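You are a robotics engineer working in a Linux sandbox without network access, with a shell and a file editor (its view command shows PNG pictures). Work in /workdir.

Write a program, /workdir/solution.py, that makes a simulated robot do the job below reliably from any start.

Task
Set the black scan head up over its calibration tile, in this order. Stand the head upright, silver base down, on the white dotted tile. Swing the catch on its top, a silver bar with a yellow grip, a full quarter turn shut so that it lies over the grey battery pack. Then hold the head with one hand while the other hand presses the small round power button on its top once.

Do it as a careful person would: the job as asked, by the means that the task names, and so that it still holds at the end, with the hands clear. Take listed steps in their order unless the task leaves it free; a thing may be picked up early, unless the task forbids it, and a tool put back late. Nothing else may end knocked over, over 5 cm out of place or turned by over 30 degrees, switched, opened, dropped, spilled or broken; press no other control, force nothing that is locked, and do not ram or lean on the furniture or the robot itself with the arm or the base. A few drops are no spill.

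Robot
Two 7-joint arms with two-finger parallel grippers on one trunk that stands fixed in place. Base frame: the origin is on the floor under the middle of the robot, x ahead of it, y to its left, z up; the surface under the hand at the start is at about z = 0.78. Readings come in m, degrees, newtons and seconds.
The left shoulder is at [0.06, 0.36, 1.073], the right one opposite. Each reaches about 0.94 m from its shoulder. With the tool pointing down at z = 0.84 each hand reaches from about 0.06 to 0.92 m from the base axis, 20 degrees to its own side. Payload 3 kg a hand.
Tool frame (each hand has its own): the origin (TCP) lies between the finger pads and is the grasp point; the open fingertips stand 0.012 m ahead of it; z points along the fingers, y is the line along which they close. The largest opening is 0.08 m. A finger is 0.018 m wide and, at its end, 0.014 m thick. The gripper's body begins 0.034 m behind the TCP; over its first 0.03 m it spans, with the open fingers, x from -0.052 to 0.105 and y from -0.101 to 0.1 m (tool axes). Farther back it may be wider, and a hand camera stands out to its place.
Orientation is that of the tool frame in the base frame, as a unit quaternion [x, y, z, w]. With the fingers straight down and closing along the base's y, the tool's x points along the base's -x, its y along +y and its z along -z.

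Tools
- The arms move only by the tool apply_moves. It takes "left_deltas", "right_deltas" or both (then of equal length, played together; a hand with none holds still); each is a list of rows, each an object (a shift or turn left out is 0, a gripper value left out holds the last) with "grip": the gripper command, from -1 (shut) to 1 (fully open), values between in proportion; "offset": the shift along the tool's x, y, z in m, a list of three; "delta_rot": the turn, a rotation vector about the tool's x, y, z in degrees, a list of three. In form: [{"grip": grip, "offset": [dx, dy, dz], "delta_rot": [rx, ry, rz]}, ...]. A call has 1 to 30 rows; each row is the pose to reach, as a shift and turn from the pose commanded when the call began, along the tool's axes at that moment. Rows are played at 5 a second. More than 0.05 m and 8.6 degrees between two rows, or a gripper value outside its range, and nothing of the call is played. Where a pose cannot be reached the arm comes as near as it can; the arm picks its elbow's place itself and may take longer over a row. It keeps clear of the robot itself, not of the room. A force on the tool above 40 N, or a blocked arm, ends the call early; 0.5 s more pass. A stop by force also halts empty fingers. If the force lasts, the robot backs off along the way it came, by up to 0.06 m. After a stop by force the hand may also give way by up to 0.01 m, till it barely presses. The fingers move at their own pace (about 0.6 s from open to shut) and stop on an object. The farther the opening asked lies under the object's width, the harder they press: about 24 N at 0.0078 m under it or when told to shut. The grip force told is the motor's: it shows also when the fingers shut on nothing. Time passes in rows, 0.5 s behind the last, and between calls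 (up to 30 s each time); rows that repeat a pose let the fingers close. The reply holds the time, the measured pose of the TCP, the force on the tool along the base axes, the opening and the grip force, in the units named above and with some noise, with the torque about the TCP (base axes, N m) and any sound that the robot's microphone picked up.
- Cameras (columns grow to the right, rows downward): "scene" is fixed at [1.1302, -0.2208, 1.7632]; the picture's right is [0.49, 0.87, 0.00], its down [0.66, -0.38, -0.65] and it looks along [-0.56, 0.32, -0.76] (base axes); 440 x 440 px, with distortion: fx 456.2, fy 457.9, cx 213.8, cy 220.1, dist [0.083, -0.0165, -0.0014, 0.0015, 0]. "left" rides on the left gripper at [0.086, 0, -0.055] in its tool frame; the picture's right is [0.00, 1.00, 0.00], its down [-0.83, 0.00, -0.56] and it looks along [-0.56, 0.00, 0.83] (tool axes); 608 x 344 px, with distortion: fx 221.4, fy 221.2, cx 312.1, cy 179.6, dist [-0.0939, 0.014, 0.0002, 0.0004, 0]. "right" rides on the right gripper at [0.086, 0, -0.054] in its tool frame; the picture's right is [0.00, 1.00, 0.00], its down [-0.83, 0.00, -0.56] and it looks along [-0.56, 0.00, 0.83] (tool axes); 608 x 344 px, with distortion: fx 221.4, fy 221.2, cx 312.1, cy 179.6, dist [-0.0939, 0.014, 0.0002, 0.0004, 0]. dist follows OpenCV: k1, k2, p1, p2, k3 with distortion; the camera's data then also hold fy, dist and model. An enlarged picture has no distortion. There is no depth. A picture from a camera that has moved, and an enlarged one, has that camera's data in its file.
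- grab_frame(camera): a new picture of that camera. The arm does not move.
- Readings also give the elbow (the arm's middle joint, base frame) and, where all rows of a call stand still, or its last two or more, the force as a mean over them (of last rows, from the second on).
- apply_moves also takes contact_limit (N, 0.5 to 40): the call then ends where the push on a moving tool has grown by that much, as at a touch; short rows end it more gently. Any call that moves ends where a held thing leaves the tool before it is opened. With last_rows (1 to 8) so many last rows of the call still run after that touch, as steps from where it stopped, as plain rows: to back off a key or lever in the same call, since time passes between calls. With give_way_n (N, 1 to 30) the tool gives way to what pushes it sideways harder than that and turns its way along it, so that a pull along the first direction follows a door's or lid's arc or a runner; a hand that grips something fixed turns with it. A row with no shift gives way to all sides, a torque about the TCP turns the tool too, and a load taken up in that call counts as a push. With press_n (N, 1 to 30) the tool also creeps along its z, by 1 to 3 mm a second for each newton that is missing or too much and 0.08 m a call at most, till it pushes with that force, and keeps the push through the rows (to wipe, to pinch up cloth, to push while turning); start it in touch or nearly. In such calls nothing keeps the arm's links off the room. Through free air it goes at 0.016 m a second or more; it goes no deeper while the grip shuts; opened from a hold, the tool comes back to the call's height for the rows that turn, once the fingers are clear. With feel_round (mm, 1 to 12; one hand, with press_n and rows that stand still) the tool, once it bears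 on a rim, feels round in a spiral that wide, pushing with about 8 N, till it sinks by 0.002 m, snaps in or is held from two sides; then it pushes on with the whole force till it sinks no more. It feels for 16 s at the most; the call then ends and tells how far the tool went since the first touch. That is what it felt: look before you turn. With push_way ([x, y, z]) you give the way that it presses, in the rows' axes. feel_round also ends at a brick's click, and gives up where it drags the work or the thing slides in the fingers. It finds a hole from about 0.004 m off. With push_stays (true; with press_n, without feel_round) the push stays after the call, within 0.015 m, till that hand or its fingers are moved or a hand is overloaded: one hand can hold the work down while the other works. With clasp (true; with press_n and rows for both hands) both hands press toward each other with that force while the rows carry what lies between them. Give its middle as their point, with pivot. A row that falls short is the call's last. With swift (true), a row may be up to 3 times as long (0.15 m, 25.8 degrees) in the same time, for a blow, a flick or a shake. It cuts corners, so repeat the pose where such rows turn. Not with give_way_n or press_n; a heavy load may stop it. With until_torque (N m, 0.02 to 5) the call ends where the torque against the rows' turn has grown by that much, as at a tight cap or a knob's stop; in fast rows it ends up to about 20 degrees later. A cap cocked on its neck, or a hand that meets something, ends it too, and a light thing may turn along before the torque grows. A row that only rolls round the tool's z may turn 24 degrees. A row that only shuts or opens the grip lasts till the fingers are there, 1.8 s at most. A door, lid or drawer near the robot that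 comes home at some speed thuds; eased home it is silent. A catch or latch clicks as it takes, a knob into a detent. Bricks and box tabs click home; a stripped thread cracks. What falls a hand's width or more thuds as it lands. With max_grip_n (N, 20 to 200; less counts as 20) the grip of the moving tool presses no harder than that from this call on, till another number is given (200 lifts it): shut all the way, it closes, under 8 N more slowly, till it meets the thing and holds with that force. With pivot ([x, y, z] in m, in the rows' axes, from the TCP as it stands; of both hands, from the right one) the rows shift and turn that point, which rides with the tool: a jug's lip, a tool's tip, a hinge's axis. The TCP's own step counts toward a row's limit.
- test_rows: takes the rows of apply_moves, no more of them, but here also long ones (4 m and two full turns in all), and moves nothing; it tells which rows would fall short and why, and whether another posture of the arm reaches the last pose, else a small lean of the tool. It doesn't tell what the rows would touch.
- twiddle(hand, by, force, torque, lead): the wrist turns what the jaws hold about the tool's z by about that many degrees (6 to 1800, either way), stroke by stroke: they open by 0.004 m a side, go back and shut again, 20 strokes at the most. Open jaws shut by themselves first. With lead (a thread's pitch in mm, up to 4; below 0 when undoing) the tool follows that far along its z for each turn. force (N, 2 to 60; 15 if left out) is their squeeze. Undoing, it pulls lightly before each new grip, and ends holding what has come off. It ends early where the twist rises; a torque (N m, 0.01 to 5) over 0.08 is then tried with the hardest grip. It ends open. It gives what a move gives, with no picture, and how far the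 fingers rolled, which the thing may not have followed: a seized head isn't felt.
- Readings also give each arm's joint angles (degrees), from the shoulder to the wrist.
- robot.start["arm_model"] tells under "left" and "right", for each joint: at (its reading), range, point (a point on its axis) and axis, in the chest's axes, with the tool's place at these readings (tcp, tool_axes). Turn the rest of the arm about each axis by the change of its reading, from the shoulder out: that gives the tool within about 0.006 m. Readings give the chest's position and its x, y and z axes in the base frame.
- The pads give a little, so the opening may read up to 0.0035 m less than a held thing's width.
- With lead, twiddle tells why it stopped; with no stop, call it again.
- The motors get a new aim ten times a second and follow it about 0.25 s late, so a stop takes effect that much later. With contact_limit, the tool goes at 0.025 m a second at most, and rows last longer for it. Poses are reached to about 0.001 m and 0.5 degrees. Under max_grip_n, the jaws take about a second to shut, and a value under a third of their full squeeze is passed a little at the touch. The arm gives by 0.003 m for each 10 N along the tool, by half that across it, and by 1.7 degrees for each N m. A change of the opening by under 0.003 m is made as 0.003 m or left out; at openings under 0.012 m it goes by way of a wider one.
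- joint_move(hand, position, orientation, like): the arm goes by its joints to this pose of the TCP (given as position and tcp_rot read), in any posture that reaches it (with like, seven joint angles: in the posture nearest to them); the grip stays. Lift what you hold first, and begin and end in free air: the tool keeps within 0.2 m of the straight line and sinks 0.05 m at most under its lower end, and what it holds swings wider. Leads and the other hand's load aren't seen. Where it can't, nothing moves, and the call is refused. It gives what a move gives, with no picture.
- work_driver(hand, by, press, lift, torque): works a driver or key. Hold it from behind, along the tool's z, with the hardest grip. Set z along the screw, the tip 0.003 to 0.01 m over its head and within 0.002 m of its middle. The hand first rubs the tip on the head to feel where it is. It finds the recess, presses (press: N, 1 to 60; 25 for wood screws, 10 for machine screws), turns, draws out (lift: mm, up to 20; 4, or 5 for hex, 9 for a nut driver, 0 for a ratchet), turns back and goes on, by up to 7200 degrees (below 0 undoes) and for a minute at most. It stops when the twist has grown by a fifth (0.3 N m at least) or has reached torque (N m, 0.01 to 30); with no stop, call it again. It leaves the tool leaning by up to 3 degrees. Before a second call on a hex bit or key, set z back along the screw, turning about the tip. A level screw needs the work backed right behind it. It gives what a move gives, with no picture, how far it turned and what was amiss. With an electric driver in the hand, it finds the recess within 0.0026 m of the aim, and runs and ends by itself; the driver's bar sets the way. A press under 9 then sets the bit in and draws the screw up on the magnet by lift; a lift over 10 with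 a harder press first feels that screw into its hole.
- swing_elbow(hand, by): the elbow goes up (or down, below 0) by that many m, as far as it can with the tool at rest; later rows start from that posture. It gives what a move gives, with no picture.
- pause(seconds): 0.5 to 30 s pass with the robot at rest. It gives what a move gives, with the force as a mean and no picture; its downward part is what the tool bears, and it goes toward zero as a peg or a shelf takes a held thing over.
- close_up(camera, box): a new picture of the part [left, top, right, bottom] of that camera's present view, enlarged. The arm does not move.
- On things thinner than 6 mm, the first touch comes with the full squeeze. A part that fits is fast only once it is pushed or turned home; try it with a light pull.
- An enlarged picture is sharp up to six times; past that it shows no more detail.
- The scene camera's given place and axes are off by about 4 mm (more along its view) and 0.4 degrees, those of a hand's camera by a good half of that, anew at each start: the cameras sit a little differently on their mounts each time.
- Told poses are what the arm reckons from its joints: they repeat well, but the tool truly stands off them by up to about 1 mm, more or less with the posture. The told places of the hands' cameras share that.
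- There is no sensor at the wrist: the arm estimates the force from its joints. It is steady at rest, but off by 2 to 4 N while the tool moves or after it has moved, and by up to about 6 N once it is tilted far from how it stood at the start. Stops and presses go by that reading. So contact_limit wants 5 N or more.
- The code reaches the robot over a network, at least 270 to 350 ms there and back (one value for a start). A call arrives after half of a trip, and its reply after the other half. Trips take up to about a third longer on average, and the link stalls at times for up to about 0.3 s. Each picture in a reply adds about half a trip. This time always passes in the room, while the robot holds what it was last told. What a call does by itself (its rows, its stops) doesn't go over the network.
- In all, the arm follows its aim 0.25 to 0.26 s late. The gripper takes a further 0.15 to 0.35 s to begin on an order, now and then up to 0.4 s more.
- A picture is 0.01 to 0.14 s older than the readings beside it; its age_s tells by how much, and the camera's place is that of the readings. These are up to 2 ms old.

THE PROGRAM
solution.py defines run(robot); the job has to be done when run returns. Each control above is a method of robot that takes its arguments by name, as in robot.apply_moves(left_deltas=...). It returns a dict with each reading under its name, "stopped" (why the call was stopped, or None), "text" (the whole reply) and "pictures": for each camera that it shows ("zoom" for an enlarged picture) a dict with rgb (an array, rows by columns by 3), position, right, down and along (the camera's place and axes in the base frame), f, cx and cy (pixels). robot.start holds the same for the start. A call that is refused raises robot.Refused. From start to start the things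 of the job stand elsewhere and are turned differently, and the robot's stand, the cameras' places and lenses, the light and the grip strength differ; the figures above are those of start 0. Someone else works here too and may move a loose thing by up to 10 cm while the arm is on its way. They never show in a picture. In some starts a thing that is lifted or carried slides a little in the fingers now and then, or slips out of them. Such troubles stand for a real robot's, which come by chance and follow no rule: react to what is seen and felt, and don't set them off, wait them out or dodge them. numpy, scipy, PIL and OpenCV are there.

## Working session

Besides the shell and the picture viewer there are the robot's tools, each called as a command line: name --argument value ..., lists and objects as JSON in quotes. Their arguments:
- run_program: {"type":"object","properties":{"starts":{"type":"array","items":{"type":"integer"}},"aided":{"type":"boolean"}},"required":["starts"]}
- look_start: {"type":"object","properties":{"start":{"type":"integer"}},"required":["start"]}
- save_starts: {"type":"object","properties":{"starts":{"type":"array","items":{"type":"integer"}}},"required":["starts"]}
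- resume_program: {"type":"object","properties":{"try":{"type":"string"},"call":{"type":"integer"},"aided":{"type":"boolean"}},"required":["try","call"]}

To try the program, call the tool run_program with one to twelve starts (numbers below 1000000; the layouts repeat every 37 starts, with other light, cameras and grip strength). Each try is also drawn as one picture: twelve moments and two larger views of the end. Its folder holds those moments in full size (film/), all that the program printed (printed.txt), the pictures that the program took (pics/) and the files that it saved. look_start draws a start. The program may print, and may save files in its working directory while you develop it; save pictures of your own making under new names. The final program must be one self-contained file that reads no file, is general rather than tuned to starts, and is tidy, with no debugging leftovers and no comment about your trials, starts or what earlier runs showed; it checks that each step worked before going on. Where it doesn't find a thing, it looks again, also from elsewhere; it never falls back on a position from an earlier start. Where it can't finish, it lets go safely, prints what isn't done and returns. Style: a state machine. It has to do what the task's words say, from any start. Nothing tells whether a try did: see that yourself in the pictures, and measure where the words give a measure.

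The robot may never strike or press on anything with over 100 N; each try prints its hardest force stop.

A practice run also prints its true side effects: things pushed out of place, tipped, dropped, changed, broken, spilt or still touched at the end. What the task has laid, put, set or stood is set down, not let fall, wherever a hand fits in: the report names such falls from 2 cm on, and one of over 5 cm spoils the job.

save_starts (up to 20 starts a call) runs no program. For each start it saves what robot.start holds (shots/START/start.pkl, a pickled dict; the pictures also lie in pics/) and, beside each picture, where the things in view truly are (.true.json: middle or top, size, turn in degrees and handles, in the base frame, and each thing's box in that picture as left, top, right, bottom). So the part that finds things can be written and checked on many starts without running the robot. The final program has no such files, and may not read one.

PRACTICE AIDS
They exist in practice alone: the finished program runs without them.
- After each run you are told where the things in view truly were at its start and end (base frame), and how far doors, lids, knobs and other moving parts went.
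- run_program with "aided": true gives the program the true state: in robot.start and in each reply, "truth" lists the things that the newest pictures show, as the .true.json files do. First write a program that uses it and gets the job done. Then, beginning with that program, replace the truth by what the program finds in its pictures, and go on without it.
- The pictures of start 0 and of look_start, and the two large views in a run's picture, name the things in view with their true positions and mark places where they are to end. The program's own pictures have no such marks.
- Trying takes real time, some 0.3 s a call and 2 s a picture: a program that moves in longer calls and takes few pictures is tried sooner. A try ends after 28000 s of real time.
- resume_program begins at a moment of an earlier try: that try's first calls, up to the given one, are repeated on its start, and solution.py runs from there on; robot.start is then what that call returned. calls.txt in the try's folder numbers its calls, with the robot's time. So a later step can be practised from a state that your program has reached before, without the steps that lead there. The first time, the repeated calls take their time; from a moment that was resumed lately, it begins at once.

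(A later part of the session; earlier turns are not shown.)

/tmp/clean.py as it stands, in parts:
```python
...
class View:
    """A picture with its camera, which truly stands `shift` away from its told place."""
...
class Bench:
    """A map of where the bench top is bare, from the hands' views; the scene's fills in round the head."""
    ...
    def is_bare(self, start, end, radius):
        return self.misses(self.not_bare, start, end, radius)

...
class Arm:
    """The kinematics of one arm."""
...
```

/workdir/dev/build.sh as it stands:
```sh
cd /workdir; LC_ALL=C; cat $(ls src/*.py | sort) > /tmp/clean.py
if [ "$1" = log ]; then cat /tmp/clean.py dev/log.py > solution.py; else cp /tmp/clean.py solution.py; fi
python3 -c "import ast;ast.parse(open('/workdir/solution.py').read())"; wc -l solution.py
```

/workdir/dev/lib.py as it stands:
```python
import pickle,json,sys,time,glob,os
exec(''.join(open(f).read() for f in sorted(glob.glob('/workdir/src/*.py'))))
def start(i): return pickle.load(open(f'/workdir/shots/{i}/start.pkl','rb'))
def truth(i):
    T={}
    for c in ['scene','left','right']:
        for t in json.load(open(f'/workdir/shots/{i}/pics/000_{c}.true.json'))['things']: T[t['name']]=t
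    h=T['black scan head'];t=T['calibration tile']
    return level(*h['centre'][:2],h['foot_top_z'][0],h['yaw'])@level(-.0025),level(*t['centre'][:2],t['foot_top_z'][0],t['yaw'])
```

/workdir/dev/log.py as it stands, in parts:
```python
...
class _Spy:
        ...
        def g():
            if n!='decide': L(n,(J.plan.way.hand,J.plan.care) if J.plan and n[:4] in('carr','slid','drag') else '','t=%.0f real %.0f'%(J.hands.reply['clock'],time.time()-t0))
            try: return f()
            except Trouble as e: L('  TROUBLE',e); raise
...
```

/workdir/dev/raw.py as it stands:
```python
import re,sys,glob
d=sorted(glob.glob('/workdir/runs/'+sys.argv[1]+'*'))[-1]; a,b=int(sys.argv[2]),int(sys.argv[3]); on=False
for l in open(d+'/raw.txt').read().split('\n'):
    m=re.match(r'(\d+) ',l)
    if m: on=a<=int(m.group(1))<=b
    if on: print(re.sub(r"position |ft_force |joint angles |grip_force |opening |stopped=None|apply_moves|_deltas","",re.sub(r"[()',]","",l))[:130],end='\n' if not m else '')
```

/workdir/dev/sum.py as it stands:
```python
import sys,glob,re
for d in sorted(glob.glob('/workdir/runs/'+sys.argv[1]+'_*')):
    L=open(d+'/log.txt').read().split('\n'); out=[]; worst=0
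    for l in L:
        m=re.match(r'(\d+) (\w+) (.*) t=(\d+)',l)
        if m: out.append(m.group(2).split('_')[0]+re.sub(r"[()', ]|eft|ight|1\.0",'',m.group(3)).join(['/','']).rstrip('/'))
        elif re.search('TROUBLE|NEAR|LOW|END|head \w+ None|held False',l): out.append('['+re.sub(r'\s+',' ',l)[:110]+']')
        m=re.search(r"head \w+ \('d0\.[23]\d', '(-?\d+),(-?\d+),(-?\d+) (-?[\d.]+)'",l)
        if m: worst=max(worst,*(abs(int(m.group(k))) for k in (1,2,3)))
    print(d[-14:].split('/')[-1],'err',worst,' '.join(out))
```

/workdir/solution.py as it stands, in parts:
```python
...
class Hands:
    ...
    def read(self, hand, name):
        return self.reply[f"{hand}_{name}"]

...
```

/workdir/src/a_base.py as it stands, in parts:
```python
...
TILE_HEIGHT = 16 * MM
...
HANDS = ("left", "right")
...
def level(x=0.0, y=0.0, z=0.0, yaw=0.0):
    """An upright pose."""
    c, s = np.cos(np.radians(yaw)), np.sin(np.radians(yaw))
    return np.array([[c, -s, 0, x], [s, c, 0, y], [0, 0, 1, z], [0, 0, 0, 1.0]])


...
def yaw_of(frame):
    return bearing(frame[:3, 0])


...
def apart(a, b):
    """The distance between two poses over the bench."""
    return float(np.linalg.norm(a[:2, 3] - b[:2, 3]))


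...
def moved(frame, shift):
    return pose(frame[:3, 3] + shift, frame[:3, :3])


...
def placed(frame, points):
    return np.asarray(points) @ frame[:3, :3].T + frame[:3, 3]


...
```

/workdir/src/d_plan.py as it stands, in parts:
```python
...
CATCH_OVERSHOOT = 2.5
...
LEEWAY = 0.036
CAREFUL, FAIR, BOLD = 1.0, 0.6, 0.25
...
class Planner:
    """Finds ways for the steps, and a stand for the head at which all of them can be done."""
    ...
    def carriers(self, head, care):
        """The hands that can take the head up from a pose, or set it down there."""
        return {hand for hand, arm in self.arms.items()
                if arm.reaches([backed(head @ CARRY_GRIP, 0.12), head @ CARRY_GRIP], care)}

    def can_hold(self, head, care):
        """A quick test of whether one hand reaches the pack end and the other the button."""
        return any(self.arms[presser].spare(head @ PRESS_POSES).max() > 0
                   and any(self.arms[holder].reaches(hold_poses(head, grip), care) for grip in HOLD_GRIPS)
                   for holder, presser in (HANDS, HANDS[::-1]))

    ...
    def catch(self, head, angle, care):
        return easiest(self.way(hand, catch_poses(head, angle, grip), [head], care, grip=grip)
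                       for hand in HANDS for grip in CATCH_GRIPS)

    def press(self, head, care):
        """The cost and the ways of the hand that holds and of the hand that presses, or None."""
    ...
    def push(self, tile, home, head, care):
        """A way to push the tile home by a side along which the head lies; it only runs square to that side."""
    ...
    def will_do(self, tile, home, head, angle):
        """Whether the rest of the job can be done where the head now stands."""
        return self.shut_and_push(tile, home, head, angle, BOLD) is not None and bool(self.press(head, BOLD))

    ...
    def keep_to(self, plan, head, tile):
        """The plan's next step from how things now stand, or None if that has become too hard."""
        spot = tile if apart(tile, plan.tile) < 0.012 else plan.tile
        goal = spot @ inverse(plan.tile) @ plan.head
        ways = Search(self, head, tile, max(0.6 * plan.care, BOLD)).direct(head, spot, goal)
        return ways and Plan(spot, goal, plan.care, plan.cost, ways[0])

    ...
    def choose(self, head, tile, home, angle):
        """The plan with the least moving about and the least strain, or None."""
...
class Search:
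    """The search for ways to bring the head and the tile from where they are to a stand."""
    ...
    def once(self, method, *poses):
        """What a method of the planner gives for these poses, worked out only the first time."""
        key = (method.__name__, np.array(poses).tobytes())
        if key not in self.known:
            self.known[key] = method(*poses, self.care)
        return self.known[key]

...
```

```bash
cd /workdir; python3 dev/sum.py 028 2>/dev/null; for d in runs/028_*; do echo $d $(grep -h held $d/log.txt | tail -1); done
```

```text
028_start60 err 2 survey slide/r drag/l carry/r [44 TROUBLE the right hand was stopped: stopped in row 3 (right hand): the held thing left the tool; the comman] recover survey carry/r shut press push survey recover [133 END head-tile 0,2,16 -177.0 tile-home -3,1,-0 -20.1 real 335]
028_start61 err 1 survey drag/l carry/l shut press recover [92 END head-tile 0,1,16 165.0 tile-home -4,-27,-0 0.5 real 282]
028_start62 err 1 survey drag/l carry/l shut press recover [83 END head-tile 4,-1,16 -15.0 tile-home 4,-29,-0 0.5 real 259]
028_start63 err 3 survey carry/l drag/l carry/r shut press push survey recover [124 END head-tile 2,-3,16 2.0 tile-home -3,0,-0 9.7 real 332]
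028_start64 err 1 survey slide/r carry/l shut press recover [89 END head-tile -5,-1,16 -89.0 tile-home 4,-1,-0 0.1 real 284]
028_start65 err 1 survey drag/l carry/l shut press recover [77 END head-tile 1,2,16 45.0 tile-home 28,-3,-0 -0.3 real 206]
028_start66 err 2 survey drag/l drag/l carry/l [36 TROUBLE the left arm cannot go that way: left hand would fall short: row 13, 14, 15, 16, 17, 18 (row 13: jo] recover carry/l [38 TROUBLE the left arm cannot go that way: left hand would fall short: row 13, 14, 15, 16, 17, 18 (row 13: jo] recover carry/l carry/l shut press push survey recover [144 END head-tile 1,-3,16 1.0 tile-home -15,-3,0 13.7 real 364]
028_start67 err 2 survey drag/l carry/r shut press push survey recover [99 END head-tile 1,3,16 -90.0 tile-home -3,-0,-0 -10.0 real 280]
028_start68 err 3 survey carry/r drag/l carry/l [60 TROUBLE the head is not in the fingers] recover survey carry/l [85 TROUBLE the left hand was stopped: stopped in row 3 (left hand): the held thing left the tool; the commande] recover survey carry/l shut press push survey recover [178 END head-tile -0,-3,16 -177.0 tile-home -4,3,-0 -19.6 real 427]
028_start69 err 2 survey carry/r drag/l drag/l drag/l carry/l shut press push survey recover [154 END head-tile 1,2,16 -90.0 tile-home -0,8,-0 16.2 real 361]
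028_start70 err 1 survey drag/l carry/l shut press push survey recover [102 END head-tile -1,3,16 -180.0 tile-home -3,1,-0 10.9 real 254]
028_start73 err 2 survey drag/r carry/l shut press push survey recover [95 END head-tile 3,-1,16 -90.0 tile-home 1,0,-0 -20.2 real 239]
runs/028_start60 77 held True [ 9.6 -0.6 128.8] tilt 0.1 ('2,-0,1 -0.4', 0) 35.4
runs/028_start61 51 held True [ 9.2 -0.2 129.2] tilt 0.3 ('1,-0,1 -0.1', 0) 43.0
runs/028_start62 41 held True [ 11.3 -0.6 132.6] tilt 5.0 ('-1,0,9 -0.5', 6) 22.0
runs/028_start63 65 held True [ 10.5 -1. 129.6] tilt 0.3 ('1,1,1 -0.5', 0) 39.7
runs/028_start64 46 held True [ 10.9 0.4 130.1] tilt 2.7 ('-0,-0,4 0.5', 3) 26.6
runs/028_start65 38 held True [ 11.3 0.2 129.2] tilt 0.9 ('1,0,3 0.2', 1) 37.6
runs/028_start66 87 held True [ 1.020e+01 -1.000e-01 1.286e+02] tilt 0.5 ('1,1,1 -0.3', 0) 42.2
runs/028_start67 42 held True [ 8.6 -0. 128.8] tilt 0.4 ('0,0,2 0.2', 0) 42.5
runs/028_start68 119 held True [ 10.7 0.7 130.7] tilt 4.2 ('-0,-0,7 -1.2', 4) 21.9
runs/028_start69 96 held True [ 9.2 0.3 129.9] tilt 0.6 ('-0,-0,2 -0.6', 1) 39.3
runs/028_start70 44 held True [ 10.4 0.5 130. ] tilt 2.6 ('1,-1,5 0.4', 3) 30.2
runs/028_start73 39 held True [1.080e+01 1.000e-01 1.287e+02] tilt 0.6 ('0,-1,1 -0.2', 0) 39.7
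```

```bash
cd /workdir; sed -n '/^4[0-9] carry/,/shut/p' runs/028_start68/log.txt | cut -c1-150; python3 dev/raw.py 028_start68 52 68;  python3 dev/raw.py 028_start68 82 92
```

```text
46 carry_head ('left', 1.0) t=83 real 156
51   head left ('d0.32', '-0,0,0 -0.0', 'tilt 0', 90.0, True) (0, 90.0)
53   head left ('d0.26', '0,0,0 -0.1', 'tilt 0', 90.0, True) (0, 90.0)
58   held True [ 10.1   0.2 130.2] tilt 3.4 ('-0,-1,6 0.1', 3) 22.6
60   tile left ('d0.32', '0,0,0 0.4')
60   TROUBLE the head is not in the fingers
60 recover  t=104 real 195
66 survey  t=119 real 213
70   tile left ('d0.51', '0,1,0 0.4')
72   tile right None
74   head left ('d0.47', '1,0,0 0.6', 'tilt 0', 70.0, True) (0, 70.5)
74 carry_head ('left', 1.0) t=119 real 225
79   head left ('d0.32', '-0,0,0 0.6', 'tilt 0', 68.0, True) (0, 70.5)
81   head left ('d0.26', '0,0,0 0.7', 'tilt 0', 70.0, True) (0, 70.5)
85   TROUBLE the left hand was stopped: stopped in row 3 (left hand): the held thing left the tool; the commanded pose is now the measured one
85 recover  t=143 real 248
91 survey  t=156 real 261
95   tile left ('d0.51', '-0,1,0 0.4')
97   tile right None
98   head left ('d0.47', '1,1,0 0.2', 'tilt 0', 74.0, True) (0, 75.1)
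98 carry_head ('left', 1.0) t=156 real 271
103   head left ('d0.32', '0,1,0 0.1', 'tilt 0', 74.0, True) (0, 75.1)
105   head left ('d0.26', '1,1,0 0.2', 'tilt 0', 76.0, True) (0, 75.1)
110   held True [ 11.6   0.7 130.8] tilt 4.3 ('-0,-1,7 -1.3', 5) 23.6
112   tile left ('d0.31', '-0,0,0 0.5')
113   held True [ 10.1   0.2 130.9] tilt 4.4 ('0,-0,7 -1.0', 5) 22.4
115   held True [ 10.3   0.9 130.5] tilt 4.7 ('-0,-0,8 -1.3', 5) 23.1
119   held True [ 10.7   0.7 130.7] tilt 4.2 ('-0,-0,7 -1.2', 4) 21.9
127   head left ('d0.32', '1,0,0 0.1', 'tilt 0', 72.0, True) (0, 75.2)
128 shut_catch  t=205 real 327
52  {left: 3}     [[0.4578 0.0955 0.9527] [1.8 -0.1 2.6] 0.08 0.1 [13.3 15.2 23.6 116.0 -10.3 80.3 -3.9]]
54  {left: 1}     [[0.4569 0.0967 0.9492] [1.1 0.8 2.4] 0.08 0.1 [13.3 15.1 23.5 116.6 -10.3 79.6 -3.9]]
55  {left: 2 contact_limit: 8}     [[0.4413 0.1132 0.91] [0.6 0.1 2.3] 0.08 0.0 [12.8 15.5 22.9 122.8 -11.2 73.2 -3.4]]
56  {left: 2}     [[0.4409 0.1137 0.91] [0.1 -0.2 2.0] 0.0739 23.4 [12.7 15.4 22.9 122.9 -11.0 73.1 -3.3]]
57  {left: 3}     [[0.4415 0.1133 0.9375] [0.4 0.5 -14.5] 0.0739 22.6 [12.5 12.5 23.3 122.1 -9.7 76.3 -4.4]]
59  {left: 4}     [[0.4683 0.1602 0.945] [-2.2 -3.8 7.4] 0.0626 22.7 [9.3 11.2 20.2 122.2 -10.4 76.6 -6.0]]
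61 joint_move {hand: right}     [[0.36 -0.4703 1.3735] [0.2 -0.9 -0.2] 0.08 0.1 [-11.0 -34.0 -5.2 105.5 -3.0 108.3 3.9]]
62  {left: 2}     [[0.4692 0.1592 0.9474] [0.8 -0.7 1.8] 0.08 0.0 [9.6 11.0 20.2 122.2 -11.2 76.7 -5.1]]
63  {left: 1 contact_limit: 7}     [[0.4841 0.1371 0.9408] [0.0 1.2 -0.4] 0.08 0.1 [10.6 16.1 20.4 116.3 -10.4 78.8 -4.5]]
64  {left: 2 contact_limit: 7}     [[0.5069 0.1173 1.0004] [-1.4 0.9 -0.5] 0.08 0.1 [11.6 16.5 20.8 106.2 -9.8 88.4 -5.0]]
65  {left: 1}     [[0.5072 0.1173 1.0158] [-0.9 0.7 0.0] 0.08 0.2 [11.5 15.4 20.9 105.3 -9.4 90.1 -5.4]]
66  {left: 4}     [[0.507 0.1181 1.1603] [0.3 -0.2 0.9] 0.08 0.1 [12.0 11.3 21.2 89.3 -8.2 109.6 -8.0]]
82  {left: 1}     [[0.5135 0.1422 0.9489] [0.9 0.1 2.5] 0.08 0.1 [23.2 18.4 2.8 110.1 -1.1 81.4 0.5]]
83  {left: 2 contact_limit: 8}     [[0.4925 0.1524 0.9096] [1.3 -0.4 2.9] 0.08 0.1 [23.1 18.3 2.8 116.9 -1.2 74.8 0.6]]
84  {left: 2}     [[0.4927 0.1521 0.9098] [1.4 -2.4 3.1] 0.0741 22.2 [23.1 18.3 2.9 116.9 -1.1 74.7 0.5]]
85  {left: 3} stopped=stopped in row 3 left hand: the held thing left the tool; the commanded pose is now the measured one    [[0.4945 0.1524 0.9417] [0.1 0.2 0.5] 0.0534 23.6 [22.9 15.6 3.0 115.6 -1.1 78.6 0.4]]
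86 joint_move {hand: right}     [[0.3605 -0.4696 1.3728] [-1.1 0.5 -1.0] 0.08 0.1 [-10.6 -34.0 -5.3 105.5 -3.0 108.4 4.1]]
87  {left: 2}     [[0.4946 0.1524 0.9418] [0.5 0.0 1.5] 0.08 0.1 [22.9 15.6 3.0 115.5 -1.1 78.6 0.4]]
88  {left: 1 contact_limit: 7}     [[0.518 0.1315 0.9418] [1.7 0.7 0.5] 0.08 0.1 [23.4 20.3 3.4 108.4 -1.0 81.1 1.2]]
89  {left: 2 contact_limit: 7}     [[0.5452 0.1193 1.0015] [-1.1 1.4 0.9] 0.08 0.1 [23.3 21.3 3.5 97.5 -1.0 91.0 1.2]]
90  {left: 1}     [[0.5454 0.1183 1.0145] [0.8 0.4 0.5] 0.08 0.0 [23.3 20.7 3.6 96.5 -1.0 92.6 1.2]]
91  {left: 4}     [[0.545 0.119 1.1607] [0.3 0.3 1.4] 0.08 0.1 [23.1 18.0 4.1 78.9 -0.9 112.7 1.2]]
```

```bash
cd /workdir; sed -n '1,/shut/p' runs/028_start66/log.txt | cut -c1-130; grep -h "drag\|tile " runs/028_start69/log.txt | cut -c1-100
```

```text
0 survey  t=0 real 0
1   tile left ('d0.77', '6,-0,0 0.5')
2   tile right ('d0.89', '-2,1,-0 0.5')
3   head left ('d0.57', '-1,1,0 0.3', 'tilt 0', 84.0, True) (0, 90.0)
3 drag_tile ('left', 1.0) t=0 real 6
9   tile left ('d0.34', '-3,2,-0 0.3')
17   tile left ('d0.34', '-2,1,0 0.1')
18 drag_tile ('left', 1.0) t=32 real 49
24   tile left ('d0.33', '-2,-0,0 0.1')
32   tile left ('d0.32', '-2,-1,0 0.3')
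33 carry_head ('left', 1.0) t=59 real 90
36   TROUBLE the left arm cannot go that way: left hand would fall short: row 13, 14, 15, 16, 17, 18 (row 13: joint 2, 7 at its en
36 recover  t=64 real 98
36 carry_head ('left', 1.0) t=64 real 98
38   TROUBLE the left arm cannot go that way: left hand would fall short: row 13, 14, 15, 16, 17, 18 (row 13: joint 2, 7 at its en
38 recover  t=66 real 102
38 carry_head ('left', 1.0) t=66 real 103
42   head left ('d0.33', '1,1,0 0.5', 'tilt 0', 90.0, True) (0, 90.0)
44   head left ('d0.27', '2,1,0 0.6', 'tilt 0', 90.0, True) (0, 90.0)
49   held True [ 10.   -0.6 129. ] tilt 0.9 ('1,1,2 0.4', 1) 42.0
52   held True [1.030e+01 1.000e-01 1.287e+02] tilt 1.1 ('1,0,2 -0.5', 1) 42.6
56   held True [ 10.4  -0.  128.6] tilt 0.6 ('1,1,1 0.4', 0) 42.3
61   head left ('d0.33', '1,-0,0 0.7', 'tilt 0', 86.0, True) (0, 90.0)
62 carry_head ('left', 1.0) t=107 real 176
67   head left ('d0.33', '1,0,0 0.7', 'tilt 0', 90.0, True) (0, 90.0)
69   head left ('d0.27', '1,-0,0 0.6', 'tilt 0', 90.0, True) (0, 90.0)
74   held True [ 10.1   0.3 128.2] tilt 0.7 ('1,0,2 -0.5', 0) 42.1
76   tile left None
78   tile right None
80   tile scene ('d1.04', '1,-1,0 0.7')
81   held True [ 10.3  -0.6 128.5] tilt 0.6 ('1,0,2 0.4', 0) 42.0
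83   held True [ 10.6  -0.8 128.9] tilt 0.5 ('1,1,2 -0.3', 0) 41.6
87   held True [ 1.020e+01 -1.000e-01  1.286e+02] tilt 0.5 ('1,1,1 -0.3', 0) 42.2
92   head left ('d0.33', '0,1,0 -0.0', 'tilt 0', 90.0, True) (0, 90.0)
93 shut_catch  t=153 real 258
1   tile left ('d0.74', '1,5,-0 -0.2')
2   tile right ('d0.92', '-2,-4,0 0.3')
27 drag_tile ('left', 1.0) t=50 real 88
33   tile left ('d0.34', '1,1,0 -0.2')
41   tile left ('d0.33', '-0,1,0 -0.7')
42 drag_tile ('left', 1.0) t=81 real 132
48   tile left ('d0.33', '1,1,-0 -0.6')
56   tile left ('d0.32', '2,2,0 -0.0')
57 drag_tile ('left', 1.0) t=107 real 170
62   tile left ('d0.33', '1,2,0 -0.0')
70   tile left ('d0.32', '1,0,0 0.0')
84   tile left None
86   tile right None
89   tile scene ('d1.59', '-2,0,0 0.2')
136 push_tile  t=248 real 329
149   tile left None
151   tile right None
153   tile scene None
154 END head-tile 1,2,16 -90.0 tile-home -0,8,-0 16.2 real 361
```

```bash
cd /workdir; for d in runs/0{1[5-9],2[0-8]}_*; do [ -f $d/printed.txt ] && grep -v "^Done" $d/printed.txt | grep -v "^$" | cut -c1-110 | sed "s|^|${d#runs/} |"; done | grep -v "^026" | head -70; ls -d runs/0{1[5-9],2[0-8]}_* | wc -l
```

```text
015_start38 carry_head: the head is not to be seen where it should be
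015_start38 carry_head: the head is not to be seen where it should be
015_start38 carry_head: the head is not to be seen where it should be
015_start38 carry_head: the head is not to be seen where it should be
015_start38 carry_head: the head is not to be seen where it should be
015_start38 carry_head: the head is not to be seen where it should be
015_start38 carry_head: the head is not to be seen where it should be
015_start38 carry_head: the head is not to be seen where it should be
015_start38 carry_head: the head is not to be seen where it should be
015_start38 carry_head: the head is not to be seen where it should be
015_start38 NOT done: the head stands on the tile
015_start38 NOT done: the catch is shut
015_start38 NOT done: the power button was pressed
015_start40 carry_head: the head is not to be seen where it should be
015_start40 carry_head: the head is not to be seen where it should be
015_start40 carry_head: the head is not to be seen where it should be
015_start40 carry_head: the head is not to be seen where it should be
015_start40 carry_head: the head is not to be seen where it should be
015_start40 carry_head: the head is not to be seen where it should be
015_start40 carry_head: the head is not to be seen where it should be
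015_start40 carry_head: the head is not to be seen where it should be
015_start40 carry_head: the head is not to be seen where it should be
015_start40 carry_head: the head is not to be seen where it should be
015_start40 NOT done: the head stands on the tile
015_start40 NOT done: the catch is shut
015_start40 NOT done: the power button was pressed
015_start40 NOT done: the tile is in its place
016_start40 drag_tile: the left hand was stopped: stopped in row 23 (left hand): the arm was blocked (hand on something ou
016_start40 carry_head: the head stands elsewhere than it was thought to
016_start40 press_button: the right hand fell short
016_start40 carry_head: the tile has been moved
017_start40 [0.5106, 0.3467, 0.8658] [1.0, 1.1, 2.8] [96.2, 59.7, -76.0, 141.8, 41.7, 41.5, 74.8] ([0.607, 0.408, 0.877], 
017_start40 [0.5116, 0.3868, 0.8665] [-3.3, -3.3, 4.7] [91.6, 58.4, -75.5, 143.3, 42.4, 37.5, 70.1] ([0.617, 0.428, 0.876]
017_start40 [0.5133, 0.4263, 0.8638] [-0.1, -2.5, 0.2] [85.8, 57.1, -74.1, 143.9, 43.1, 33.0, 65.2] ([0.617, 0.45, 0.868],
017_start40 [0.5151, 0.466, 0.8635] [-1.0, -2.0, 0.6] [79.7, 55.8, -72.9, 144.0, 43.7, 28.9, 60.6] ([0.623, 0.488, 0.868],
017_start40 [0.5161, 0.5063, 0.8638] [-3.2, -2.8, 1.3] [73.1, 54.9, -71.6, 143.2, 45.1, 25.6, 55.2] ([0.63, 0.525, 0.868],
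017_start40 [0.5175, 0.5458, 0.8638] [-1.8, -1.7, -0.8] [65.9, 53.4, -69.9, 141.9, 45.3, 22.3, 50.5] ([0.638, 0.56, 0.868]
017_start40 [0.5185, 0.5859, 0.8634] [-1.5, 0.7, -1.1] [58.3, 52.2, -67.9, 139.9, 45.4, 19.6, 46.3] ([0.648, 0.591, 0.868]
017_start40 [0.5202, 0.6257, 0.8628] [-3.1, -2.4, -0.6] [50.4, 51.2, -65.6, 137.2, 45.3, 17.0, 42.0] ([0.658, 0.611, 0.868
018_start40 [0.585, 0.388, 0.881] 31.0 17 None
019_start40 right hand would fall short: row 2 (row 2: the arm would meet the other arm; short by 0.034 m and 0.0 degrees;
019_start40 clock: 217.4
019_start40 left_position: [0.5655, 0.4291, 1.1598]
019_start40 left_tcp_rot: [0.933, 0.252, -0.249, 0.066]
019_start40 left_ft_force: [1.0, -0.7, -1.1]
019_start40 left_wrist_torque: [0.04, 0.15, -0.18]
019_start40 left_opening: 0.0799
019_start40 left_grip_force: 0.0
019_start40 left_joint angles: [-24.2, 10.3, 13.7, 90.5, 7.6, 107.6, -159.4]
019_start40 left_elbow: [0.1918, 0.398, 1.3688]
019_start40 right_position: [0.4084, 0.4109, 0.9868]
019_start40 right_tcp_rot: [0.821, 0.0, 0.571, -0.001]
019_start40 right_ft_force: [0.8, -0.9, -0.5]
019_start40 right_wrist_torque: [0.22, -0.2, 0.25]
019_start40 right_opening: 0.0799
019_start40 right_grip_force: 0.0
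019_start40 right_joint angles: [90.8, 65.3, -31.2, 51.2, -47.3, 60.8, -77.7]
019_start40 right_elbow: [0.098, -0.043, 1.1409]
019_start40 right hand out of reach, approached as far as the arm can: row 7 (row 7: the arm would meet the other arm; sho
019_start40 right joints allow a turn about the tool's z of: [0.0, 0.0]
019_start40 chest position: [-0.0, 0.0, 1.0729]
019_start40 chest axes: [[1.0, 0.0, 0.0], [0.0, 1.0, 0.0], 
019_start40 [0.4081, 0.4111, 0.9869]
020_start40 push_tile: the left hand met something on its way
020_start40 push_tile: the left hand met something on its way
020_start40 NOT done: the tile is in its place
020_start45 carry_head: the head is not to be seen where it should be
020_start45 carry_head: the head is not to be seen where it should be
020_start45 carry_head: the head is not to be seen where it should be
020_start45 carry_head: the head is not to be seen where it should be
65
```

```bash
cd /workdir; for d in runs/02[1-8]_*; do [ -f $d/printed.txt ] && grep -v "^Done" $d/printed.txt | grep -v "^$" | cut -c1-90 | sed "s|^|${d#runs/} |"; done | grep -v "^026" | uniq | head -70; cat runs/025_start52/log.txt | head -30 | cut -c1-120
```

```text
021_start44 press_button: the head is not in the fingers
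021_start53 shut_catch: the head stands elsewhere than it was thought to
022_start52 carry_head: the right hand was stopped: stopped in row 7 (right hand): the held thing left
023_start38 FAULT ('head', 0.07, 0.07, 30)
023_start38 carry_head: the head stands elsewhere than it was thought to
023_start45 FAULT ('drop', 0.048)
023_start45 carry_head: injected drop
023_start46 FAULT ('drop', 0.04)
023_start46 carry_head: injected drop
023_start47 FAULT ('drop', 0.055)
023_start47 carry_head: injected drop
023_start48 FAULT ('drop', 0.068)
023_start48 carry_head: injected drop
023_start54 FAULT ('tile', -0.06, -0.06, 0)
023_start54 carry_head: the tile has been moved
023_start56 FAULT ('tile', -0.05, 0.08, 0)
023_start56 carry_head: the tile has been moved
023_start71 FAULT ('head', 0, -0.1, -20)
023_start71 carry_head: the head is not to be seen where it should be
023_start72 FAULT ('tile', -0.07, -0.07, 20)
023_start72 carry_head: the right hand was stopped: stopped in row 3 (right hand): the held thing left
023_start72 Not found: the head, standing upright
023_start72 NOT done: the head stands on the tile
023_start72 NOT done: the catch is shut
023_start72 NOT done: the power button was pressed
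023_start81 FAULT ('placed', 0, -0.07, 10)
023_start81 shut_catch: the head stands elsewhere than it was thought to
023_start81 carry_head: the head is not to be seen where it should be
023_start81 carry_head: the head stands elsewhere than it was thought to
023_start81 carry_head: the head is not to be seen where it should be
023_start81 carry_head: the head stands elsewhere than it was thought to
023_start81 carry_head: the head is not to be seen where it should be
023_start81 carry_head: the head stands elsewhere than it was thought to
023_start81 carry_head: the head is not to be seen where it should be
023_start81 NOT done: the head stands on the tile
023_start81 NOT done: the catch is shut
023_start81 NOT done: the power button was pressed
024_start72 [('black scan', [0.476, -0.075, 0.868], -55.0, 0, None), ('pack catch', [0.466, -0.083, 0.
024_start72 [('black scan', [0.476, -0.075, 0.868], -55.0, 0, None), ('pack catch', [0.466, -0.084, 0.
024_start72 [('black scan', [0.475, -0.076, 0.868], -54.0, 0, None), ('pack catch', [0.466, -0.085, 0.
024_start72 [('black scan', [0.476, -0.089, 0.872], -45.0, 4, None), ('pack catch', [0.471, -0.093, 0.
024_start72 [('black scan', [0.474, -0.109, 0.877], -34.0, 11, None), ('pack catch', [0.474, -0.102, 0
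024_start72 [('black scan', [0.472, -0.135, 0.881], -34.0, 21, None), ('pack catch', [0.482, -0.115, 0
025_start46 FAULT ('placed', 0.04, 0.04, 0)
025_start46 shut_catch: the head stands elsewhere than it was thought to
025_start47 FAULT ('drop', 0.08)
025_start47 carry_head: injected drop
025_start47 Not found: the head, standing upright
025_start47 NOT done: the head stands on the tile
025_start47 NOT done: the catch is shut
025_start47 NOT done: the power button was pressed
025_start48 FAULT ('shut', -0.06, 0.03, 0)
025_start48 press_button: the head stands elsewhere than it was thought to
025_start52 FAULT ('none',)
025_start52 drag_tile: the fingers did not meet the tile
025_start72 FAULT ('tile', -0.07, -0.07, 20)
025_start72 carry_head: the tile has been moved
025_start72 carry_head: the head is not to be seen where it should be
025_start72 Not found: the head, standing upright
025_start72 NOT done: the head stands on the tile
025_start72 NOT done: the catch is shut
025_start72 NOT done: the power button was pressed
025_start81 FAULT ('placed', 0, -0.07, 10)
025_start81 shut_catch: the head stands elsewhere than it was thought to
028_start60 carry_head: the right hand was stopped: stopped in row 3 (right hand): the held thing left
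028_start66 carry_head: the left arm cannot go that way: left hand would fall short: row 13, 14, 15, 1
028_start68 carry_head: the head is not in the fingers
028_start68 carry_head: the left hand was stopped: stopped in row 3 (left hand): the held thing left t
0 survey  t=0 real 0
1   tile left ('d0.57', '-1,1,0 0.0')
2   tile right ('d0.76', '-2,0,-0 0.3')
3   head left ('d0.61', '1,1,0 -0.2', 'tilt 0', 90.0, True) (0, 90.0)
3 carry_head ('right', 1.0) t=0 real 9
8   head right ('d0.32', '2,0,0 0.0', 'tilt 0', 90.0, True) (0, 90.0)
10   head right ('d0.26', '3,-0,0 0.0', 'tilt 0', 82.0, True) (0, 90.0)
15   held True [  9.7   0.2 129.1] tilt 2.2 ('5,-1,4 0.1', 2) 28.5
17   held True [9.800e+00 1.000e-01 1.297e+02] tilt 0.6 ('3,-0,2 -0.1', 1) 27.5
23   head right ('d0.32', '2,0,0 -0.1', 'tilt 0', 90.0, True) (0, 90.0)
24 drag_tile ('left', 1.0) t=42 real 50
30   tile left ('d0.33', '0,1,0 -0.0')
32   TROUBLE the fingers did not meet the tile
32 recover  t=57 real 63
37 survey  t=68 real 73
41   tile left ('d0.51', '0,-0,0 0.2')
42   tile right ('d0.98', '-3,1,0 0.4')
42 drag_tile ('left', 1.0) t=68 real 82
48   tile left ('d0.34', '0,-0,0 0.3')
56   tile left ('d0.33', '-0,0,0 -0.4')
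57 carry_head ('left', 1.0) t=104 real 117
62   head left ('d0.32', '1,0,0 -0.3', 'tilt 0', 90.0, True) (0, 90.0)
64   head left ('d0.26', '1,0,0 -0.3', 'tilt 0', 84.0, True) (0, 90.0)
69   held True [ 10.    0.5 129.8] tilt 1.7 ('4,-0,3 -0.2', 2) 28.3
71   tile left None
75   tile right None
77   tile scene ('d1.02', '4,-3,-0 -0.1')
78   held True [ 10.4   0.5 129.2] tilt 0.2 ('1,-1,1 -0.2', 0) 27.8
80   held True [ 10.1   0.5 129.2] tilt 0.8 ('2,-0,2 -0.3', 1) 27.9
86   head left ('d0.32', '1,-0,0 0.2', 'tilt 0', 90.0, True) (0, 90.0)
```

```bash
cd /workdir; grep -B8 -A12 TROUBLE runs/021_start53/log.txt | cut -c1-120; grep -B6 -A10 TROUBLE runs/021_start44/log.txt | cut -c1-120
```

```text
33   tile right None
35   tile left ('d0.86', '5,2,-0 0.1')
36   held True [  9.    0.8 124.9] tilt 0.4 ('1,-0,5 0.2', 1) 31.7
38   held True [  9.1   1.  125.2] tilt 0.2 ('0,-1,5 -0.4', 0) 31.9
44   head right ('d0.33', '-0,-1,0 -0.3', 'tilt 0', 90.0, True) (0, 90.0)
45 shut_catch  t=79 real 107
50   head left ('d0.36', '0,-5,0 0.0', 'tilt 0', 88.0, True) (0, 90.0)
57   head left ('d0.36', '-5,0,0 -0.4', 'tilt 0', 4.0, True) (0, 6.7)
57   TROUBLE the head stands elsewhere than it was thought to
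57 recover  t=104 real 138
59 press_button  t=109 real 141
64   head right ('d0.34', '2,-0,0 -0.6', 'tilt 0', 8.0, True) (0, 6.7)
66   head right ('d0.27', '1,0,0 -0.7', 'tilt 0', 8.0, None) (0, 6.7)
80   head right ('d0.34', '2,-1,0 0.1', 'tilt 0', 2.0, False) (0, 0.1)
81 push_tile  t=152 real 184
89 survey  t=184 real 211
94   tile left None
96   tile right None
98   tile scene None
99   head left ('d0.49', '-1,-10,0 0.6', 'tilt 0', 2.0, False) (0, 0.1)
99 recover  t=184 real 224
47 shut_catch  t=80 real 133
52   head left ('d0.36', '-1,-2,0 -0.4', 'tilt 0', 88.0, True) (0, 90.0)
59   head left ('d0.36', '-2,2,0 -0.2', 'tilt 0', 0.0, True) (0, 0.6)
60 press_button  t=109 real 168
64   head left ('d0.34', '3,-3,0 -0.1', 'tilt 0', 2.0, True) (0, 0.6)
66   head left ('d0.28', '2,-3,0 0.1', 'tilt 0', 2.0, None) (0, 0.6)
69   TROUBLE the head is not in the fingers
69 recover  t=125 real 183
72 survey  t=132 real 191
77   tile left None
79   tile right None
81   tile scene None
83   head left ('d0.49', '2,0,0 -0.3', 'tilt 0', 8.0, True) (0, 0.5)
83 carry_head ('left', 1.0) t=132 real 207
88   head left ('d0.33', '-2,2,0 -0.2', 'tilt 0', 0.0, True) (0, 0.5)
90   head left ('d0.26', '-1,2,0 -0.1', 'tilt 0', 0.0, True) (0, 0.5)
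95   held True [ 10.7  -2.  124.6] tilt 2.0 ('2,1,7 -0.5', 2) 23.5
```

```bash
cd /workdir; sh dev/build.sh; python3 -m pyflakes solution.py 2>&1 | head; awk 'length>120{print FILENAME": "FNR": "length}' src/*.py; python3 - <<'E'
import ast,re
s=open('solution.py').read(); t=ast.parse(s)
names=set()
for n in ast.walk(t):
    if isinstance(n,(ast.FunctionDef,ast.ClassDef)): names.add(n.name)
    if isinstance(n,ast.Name) and isinstance(n.ctx,ast.Store): names.add(n.id)
    if isinstance(n,ast.Attribute) and isinstance(n.ctx,ast.Store): names.add(n.attr)
    if isinstance(n,ast.alias): names.add(n.asname or n.name)
    if isinstance(n,ast.arg): names.add(n.arg)
print([n for n in names if len(re.findall(r'\b'+re.escape(n)+r'\b',s))<2])
for f in ast.walk(t):
    if isinstance(f,ast.FunctionDef):
        st={n.id for n in ast.walk(f) if isinstance(n,ast.Name) and isinstance(n.ctx,ast.Store)}|{a.arg for a in f.args.args}
        ld={n.id for n in ast.walk(f) if isinstance(n,ast.Name) and isinstance(n.ctx,ast.Load)}
        if st-ld-{'_','self'}: print(f.name,st-ld)
E
grep -n "#" solution.py | cut -c1-140
```

```text
1638 solution.py
python3.13: No module named pyflakes
src/a_base.py: 138: 122
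src/d_plan.py: 284: 122
src/f_job.py: 258: 121
src/f_job.py: 318: 123
[]
39:# ---------------------------------------------------------------- poses
148:# ---------------------------------------------------------------- the look of the head and the tile
227:# ---------------------------------------------------------------- pictures
563:# ---------------------------------------------------------------- the arms
565:# Balls round the gripper and the wrist, as x, y, z and radius in the tool's frame.
569:# Balls round the forearm: the share of the way from elbow to wrist, the shift along the wrist's hinge, the radius.
756:# ---------------------------------------------------------------- ways of doing each step
1083:# ---------------------------------------------------------------- moving the hands
1164:# ---------------------------------------------------------------- looking
1225:# ---------------------------------------------------------------- the job
1258:    # ------------------------------------------------------------ what is known
1306:    # ------------------------------------------------------------ parts of steps
1439:    # ------------------------------------------------------------ states
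```

```bash
cd /workdir; cat > dev/t_mc.py <<'E'
exec(open('/workdir/dev/lib.py').read())
for k in map(int,sys.argv[1:]):
    i=k%37; rng=np.random.default_rng(k)
    s=start(i); H,T=truth(i); P=Planner({h:Arm(h,s) for h in HANDS},Bench([(c,View(p)) for c,p in s['pictures'].items()],H,T)); t=time.time(); out=[]
    H=moved(H,[*rng.uniform(-.04,.04,2),0])@level(yaw=rng.uniform(0,360)); T=moved(T,[*rng.uniform(-.03,.03,2),0])@level(yaw=rng.uniform(0,360)); home=T
    d='H %.2f %.2f %.0f T %.2f %.2f %.0f'%(*H[:2,3],yaw_of(H),*T[:2,3],yaw_of(T))
    p=P.choose(H,T,T,90); t=time.time()-t
    if not p: print(k,i,'NO PLAN',d,'%.0fs'%t,flush=True); continue
    c=p.cost; care=p.care
    for _ in range(8):
        w=p.way; g=w.choice['goal']
        out.append('%s/%s'%(w.choice['step'],w.hand[0]))
        if w.choice['step']=='drag': T=g.copy()
        else: H=g
        if H[2,3]>0.79: break
        p=P.keep_to(p,H,T) or P.choose(H,T,home,90)
        if not p: out.append('LOST'); break
    print(k,i,'c%.1f'%c,care,out,P.will_do(T,home,H,90),'%.0fs'%t,d if care<1 else '',flush=True)
E
seq 0 147 | OMP_NUM_THREADS=1 OPENBLAS_NUM_THREADS=1 timeout 570 xargs -P 2 -n 5 python3 dev/t_mc.py > /tmp/mc.txt; wc -l /tmp/mc.txt; sort -n /tmp/mc.txt | tr -d "[]',"| grep -v " 1.0 .*True [0-9]s"
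```

```text
148 /tmp/mc.txt
2 2 c2.9 0.6 drag/l carry/l True 1s H 0.50 0.05 -144 T 0.75 0.36 -153
5 5 c6.7 0.25 carry/l drag/l carry/l True 61s H 0.67 0.14 -89 T 0.93 0.07 -86
20 20 c7.2 0.6 carry/r drag/r carry/r True 11s H 0.61 -0.07 75 T 0.93 -0.09 -51
23 23 NO PLAN H 0.65 -0.01 39 T 0.84 0.01 77 1s
30 30 NO PLAN H 0.67 -0.09 -17 T 0.84 0.31 1 1s
31 31 NO PLAN H 0.47 0.21 -165 T 0.69 0.54 -176 11s
42 5 NO PLAN H 0.67 0.11 34 T 0.95 0.07 127 27s
57 20 c7.0 0.6 carry/r drag/r carry/r True 13s H 0.64 -0.07 -26 T 0.92 -0.09 -21
69 32 c5.1 0.25 drag/l carry/l True 17s H 0.53 -0.02 -100 T 0.95 0.18 81
77 3 NO PLAN H 0.41 0.35 148 T 0.52 0.88 -41 1s
96 22 NO PLAN H 0.92 -0.07 146 T 0.65 0.07 -107 86s
114 3 NO PLAN H 0.40 0.31 -144 T 0.54 0.90 51 6s
116 5 NO PLAN H 0.62 0.15 70 T 0.97 0.10 -9 59s
132 21 c5.4 0.25 drag/l carry/l True 30s H 0.50 0.01 -151 T 0.91 0.03 156
133 22 NO PLAN H 0.94 -0.09 79 T 0.66 0.07 92 75s
141 30 NO PLAN H 0.71 -0.04 -49 T 0.82 0.30 -95 2s
143 32 c5.7 0.6 drag/l carry/l True 16s H 0.51 0.02 131 T 0.95 0.19 105
```

```bash
cd /workdir; cat > dev/t_why.py <<'E'
exec(open('/workdir/dev/lib.py').read())
from collections import Counter
from PIL import Image, ImageDraw
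ims=[]
for k in map(int,sys.argv[1:]):
    i=k%37; rng=np.random.default_rng(k)
    s=start(i); H,T=truth(i); P=Planner({h:Arm(h,s) for h in HANDS},Bench([(c,View(p)) for c,p in s['pictures'].items()],H,T)); t=time.time(); out=[]
    H0,T0=H,T
    H=moved(H,[*rng.uniform(-.04,.04,2),0])@level(yaw=rng.uniform(0,360)); T=moved(T,[*rng.uniform(-.03,.03,2),0])@level(yaw=rng.uniform(0,360)); home=T
    C=Counter(); care=BOLD; S=Search(P,H,T,care); good=[]; held=[]
    for cost,spots in P.spots(T,home):
        for spot in spots:
            C['spots']+=1
            if spot is not T and not P.bench.is_bare(T,spot,.06): continue
            C['bare']+=1
            for turn in range(0,360,15 if apart(spot,home)<LEEWAY else 90):
                goal=spot@level(z=TILE_HEIGHT,yaw=turn+CATCH_OVERSHOOT)
                if not P.carriers(goal,care): continue
                C['carr']+=1
                if not P.can_hold(goal,care): continue
                C['hold']+=1; held.append(spot)
                if apart(spot,home)>LEEWAY and not P.push(spot,home,goal,care): continue
                C['push']+=1
                if not P.catch(goal,90,care): continue
                C['catch']+=1
                if not P.press(goal,care): continue
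                C['press']+=1; good.append(spot)
                if spot is T or S.once(P.drags,T,spot): C['drag']+=1
    print(k,i,dict(C),'carriers of head',P.carriers(H,care),'stops',len(S.stops),flush=True)
    im=Image.new('RGB',(400,400),'white'); D=ImageDraw.Draw(im); f=lambda p:(200-(p[1]-T[1,3])*400,200-(p[0]-T[0,3]+.15)*400)
    for p in P.bench.not_bare: x,y=f(p); D.rectangle([x-2,y-2,x+2,y+2],fill='#ccc')
    for p in P.bench.things: x,y=f(p); D.rectangle([x-2,y-2,x+2,y+2],fill='#f99')
    box=lambda F,a,b,c:D.polygon([f(q) for q in placed(F,[[a,b,0],[-a,b,0],[-a,-b,0],[a,-b,0]])],outline=c)
    box(T,.05,.05,'blue'); box(H,.078,.052,'black'); D.line([f(H[:3,3]),f(placed(H,[.1,0,0]))],fill='black')
    for g,c in ((held,'orange'),(good,'green')):
        for q in g: x,y=f(q[:3,3]); D.ellipse([x-2,y-2,x+2,y+2],fill=c)
    for a in P.arms.values(): x,y=f(a.shoulder); D.ellipse([x-5,y-5,x+5,y+5],fill='purple')
    D.text((5,5),str(k),fill='black'); ims.append(im)
W=Image.new('RGB',(1200,400*((len(ims)+2)//3)),'white')
for n,im in enumerate(ims): W.paste(im,(n%3*400,n//3*400))
W.save('dev/v.png')
E
OMP_NUM_THREADS=1 python3 dev/t_why.py 23 30 31 42 77 96 114 116 141
```

```text
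23 23 {'spots': 167, 'bare': 13, 'carr': 56, 'hold': 4, 'push': 2} carriers of head {'left'} stops 330
30 30 {'spots': 190, 'bare': 63, 'carr': 193, 'hold': 45} carriers of head set() stops 561
31 31 {'spots': 213, 'bare': 87, 'carr': 410, 'hold': 88, 'push': 5, 'catch': 5, 'press': 5, 'drag': 5} carriers of head {'left', 'right'} stops 385
42 5 {'spots': 213, 'bare': 109, 'carr': 234, 'hold': 93, 'push': 37, 'catch': 37, 'press': 37} carriers of head {'left'} stops 770
77 3 {'spots': 167, 'bare': 76, 'carr': 341, 'hold': 13} carriers of head set() stops 396
96 22 {'spots': 190, 'bare': 38, 'carr': 245, 'hold': 191, 'push': 127, 'catch': 127, 'press': 127, 'drag': 127} carriers of head set() stops 605
114 3 {'spots': 167, 'bare': 82, 'carr': 348, 'hold': 18, 'push': 2, 'catch': 2, 'press': 2, 'drag': 2} carriers of head {'left', 'right'} stops 352
116 5 {'spots': 167, 'bare': 73, 'carr': 170, 'hold': 102, 'push': 78, 'catch': 76, 'press': 76} carriers of head {'left'} stops 660
141 30 {'spots': 190, 'bare': 61, 'carr': 234, 'hold': 91} carriers of head {'right'} stops 682
```

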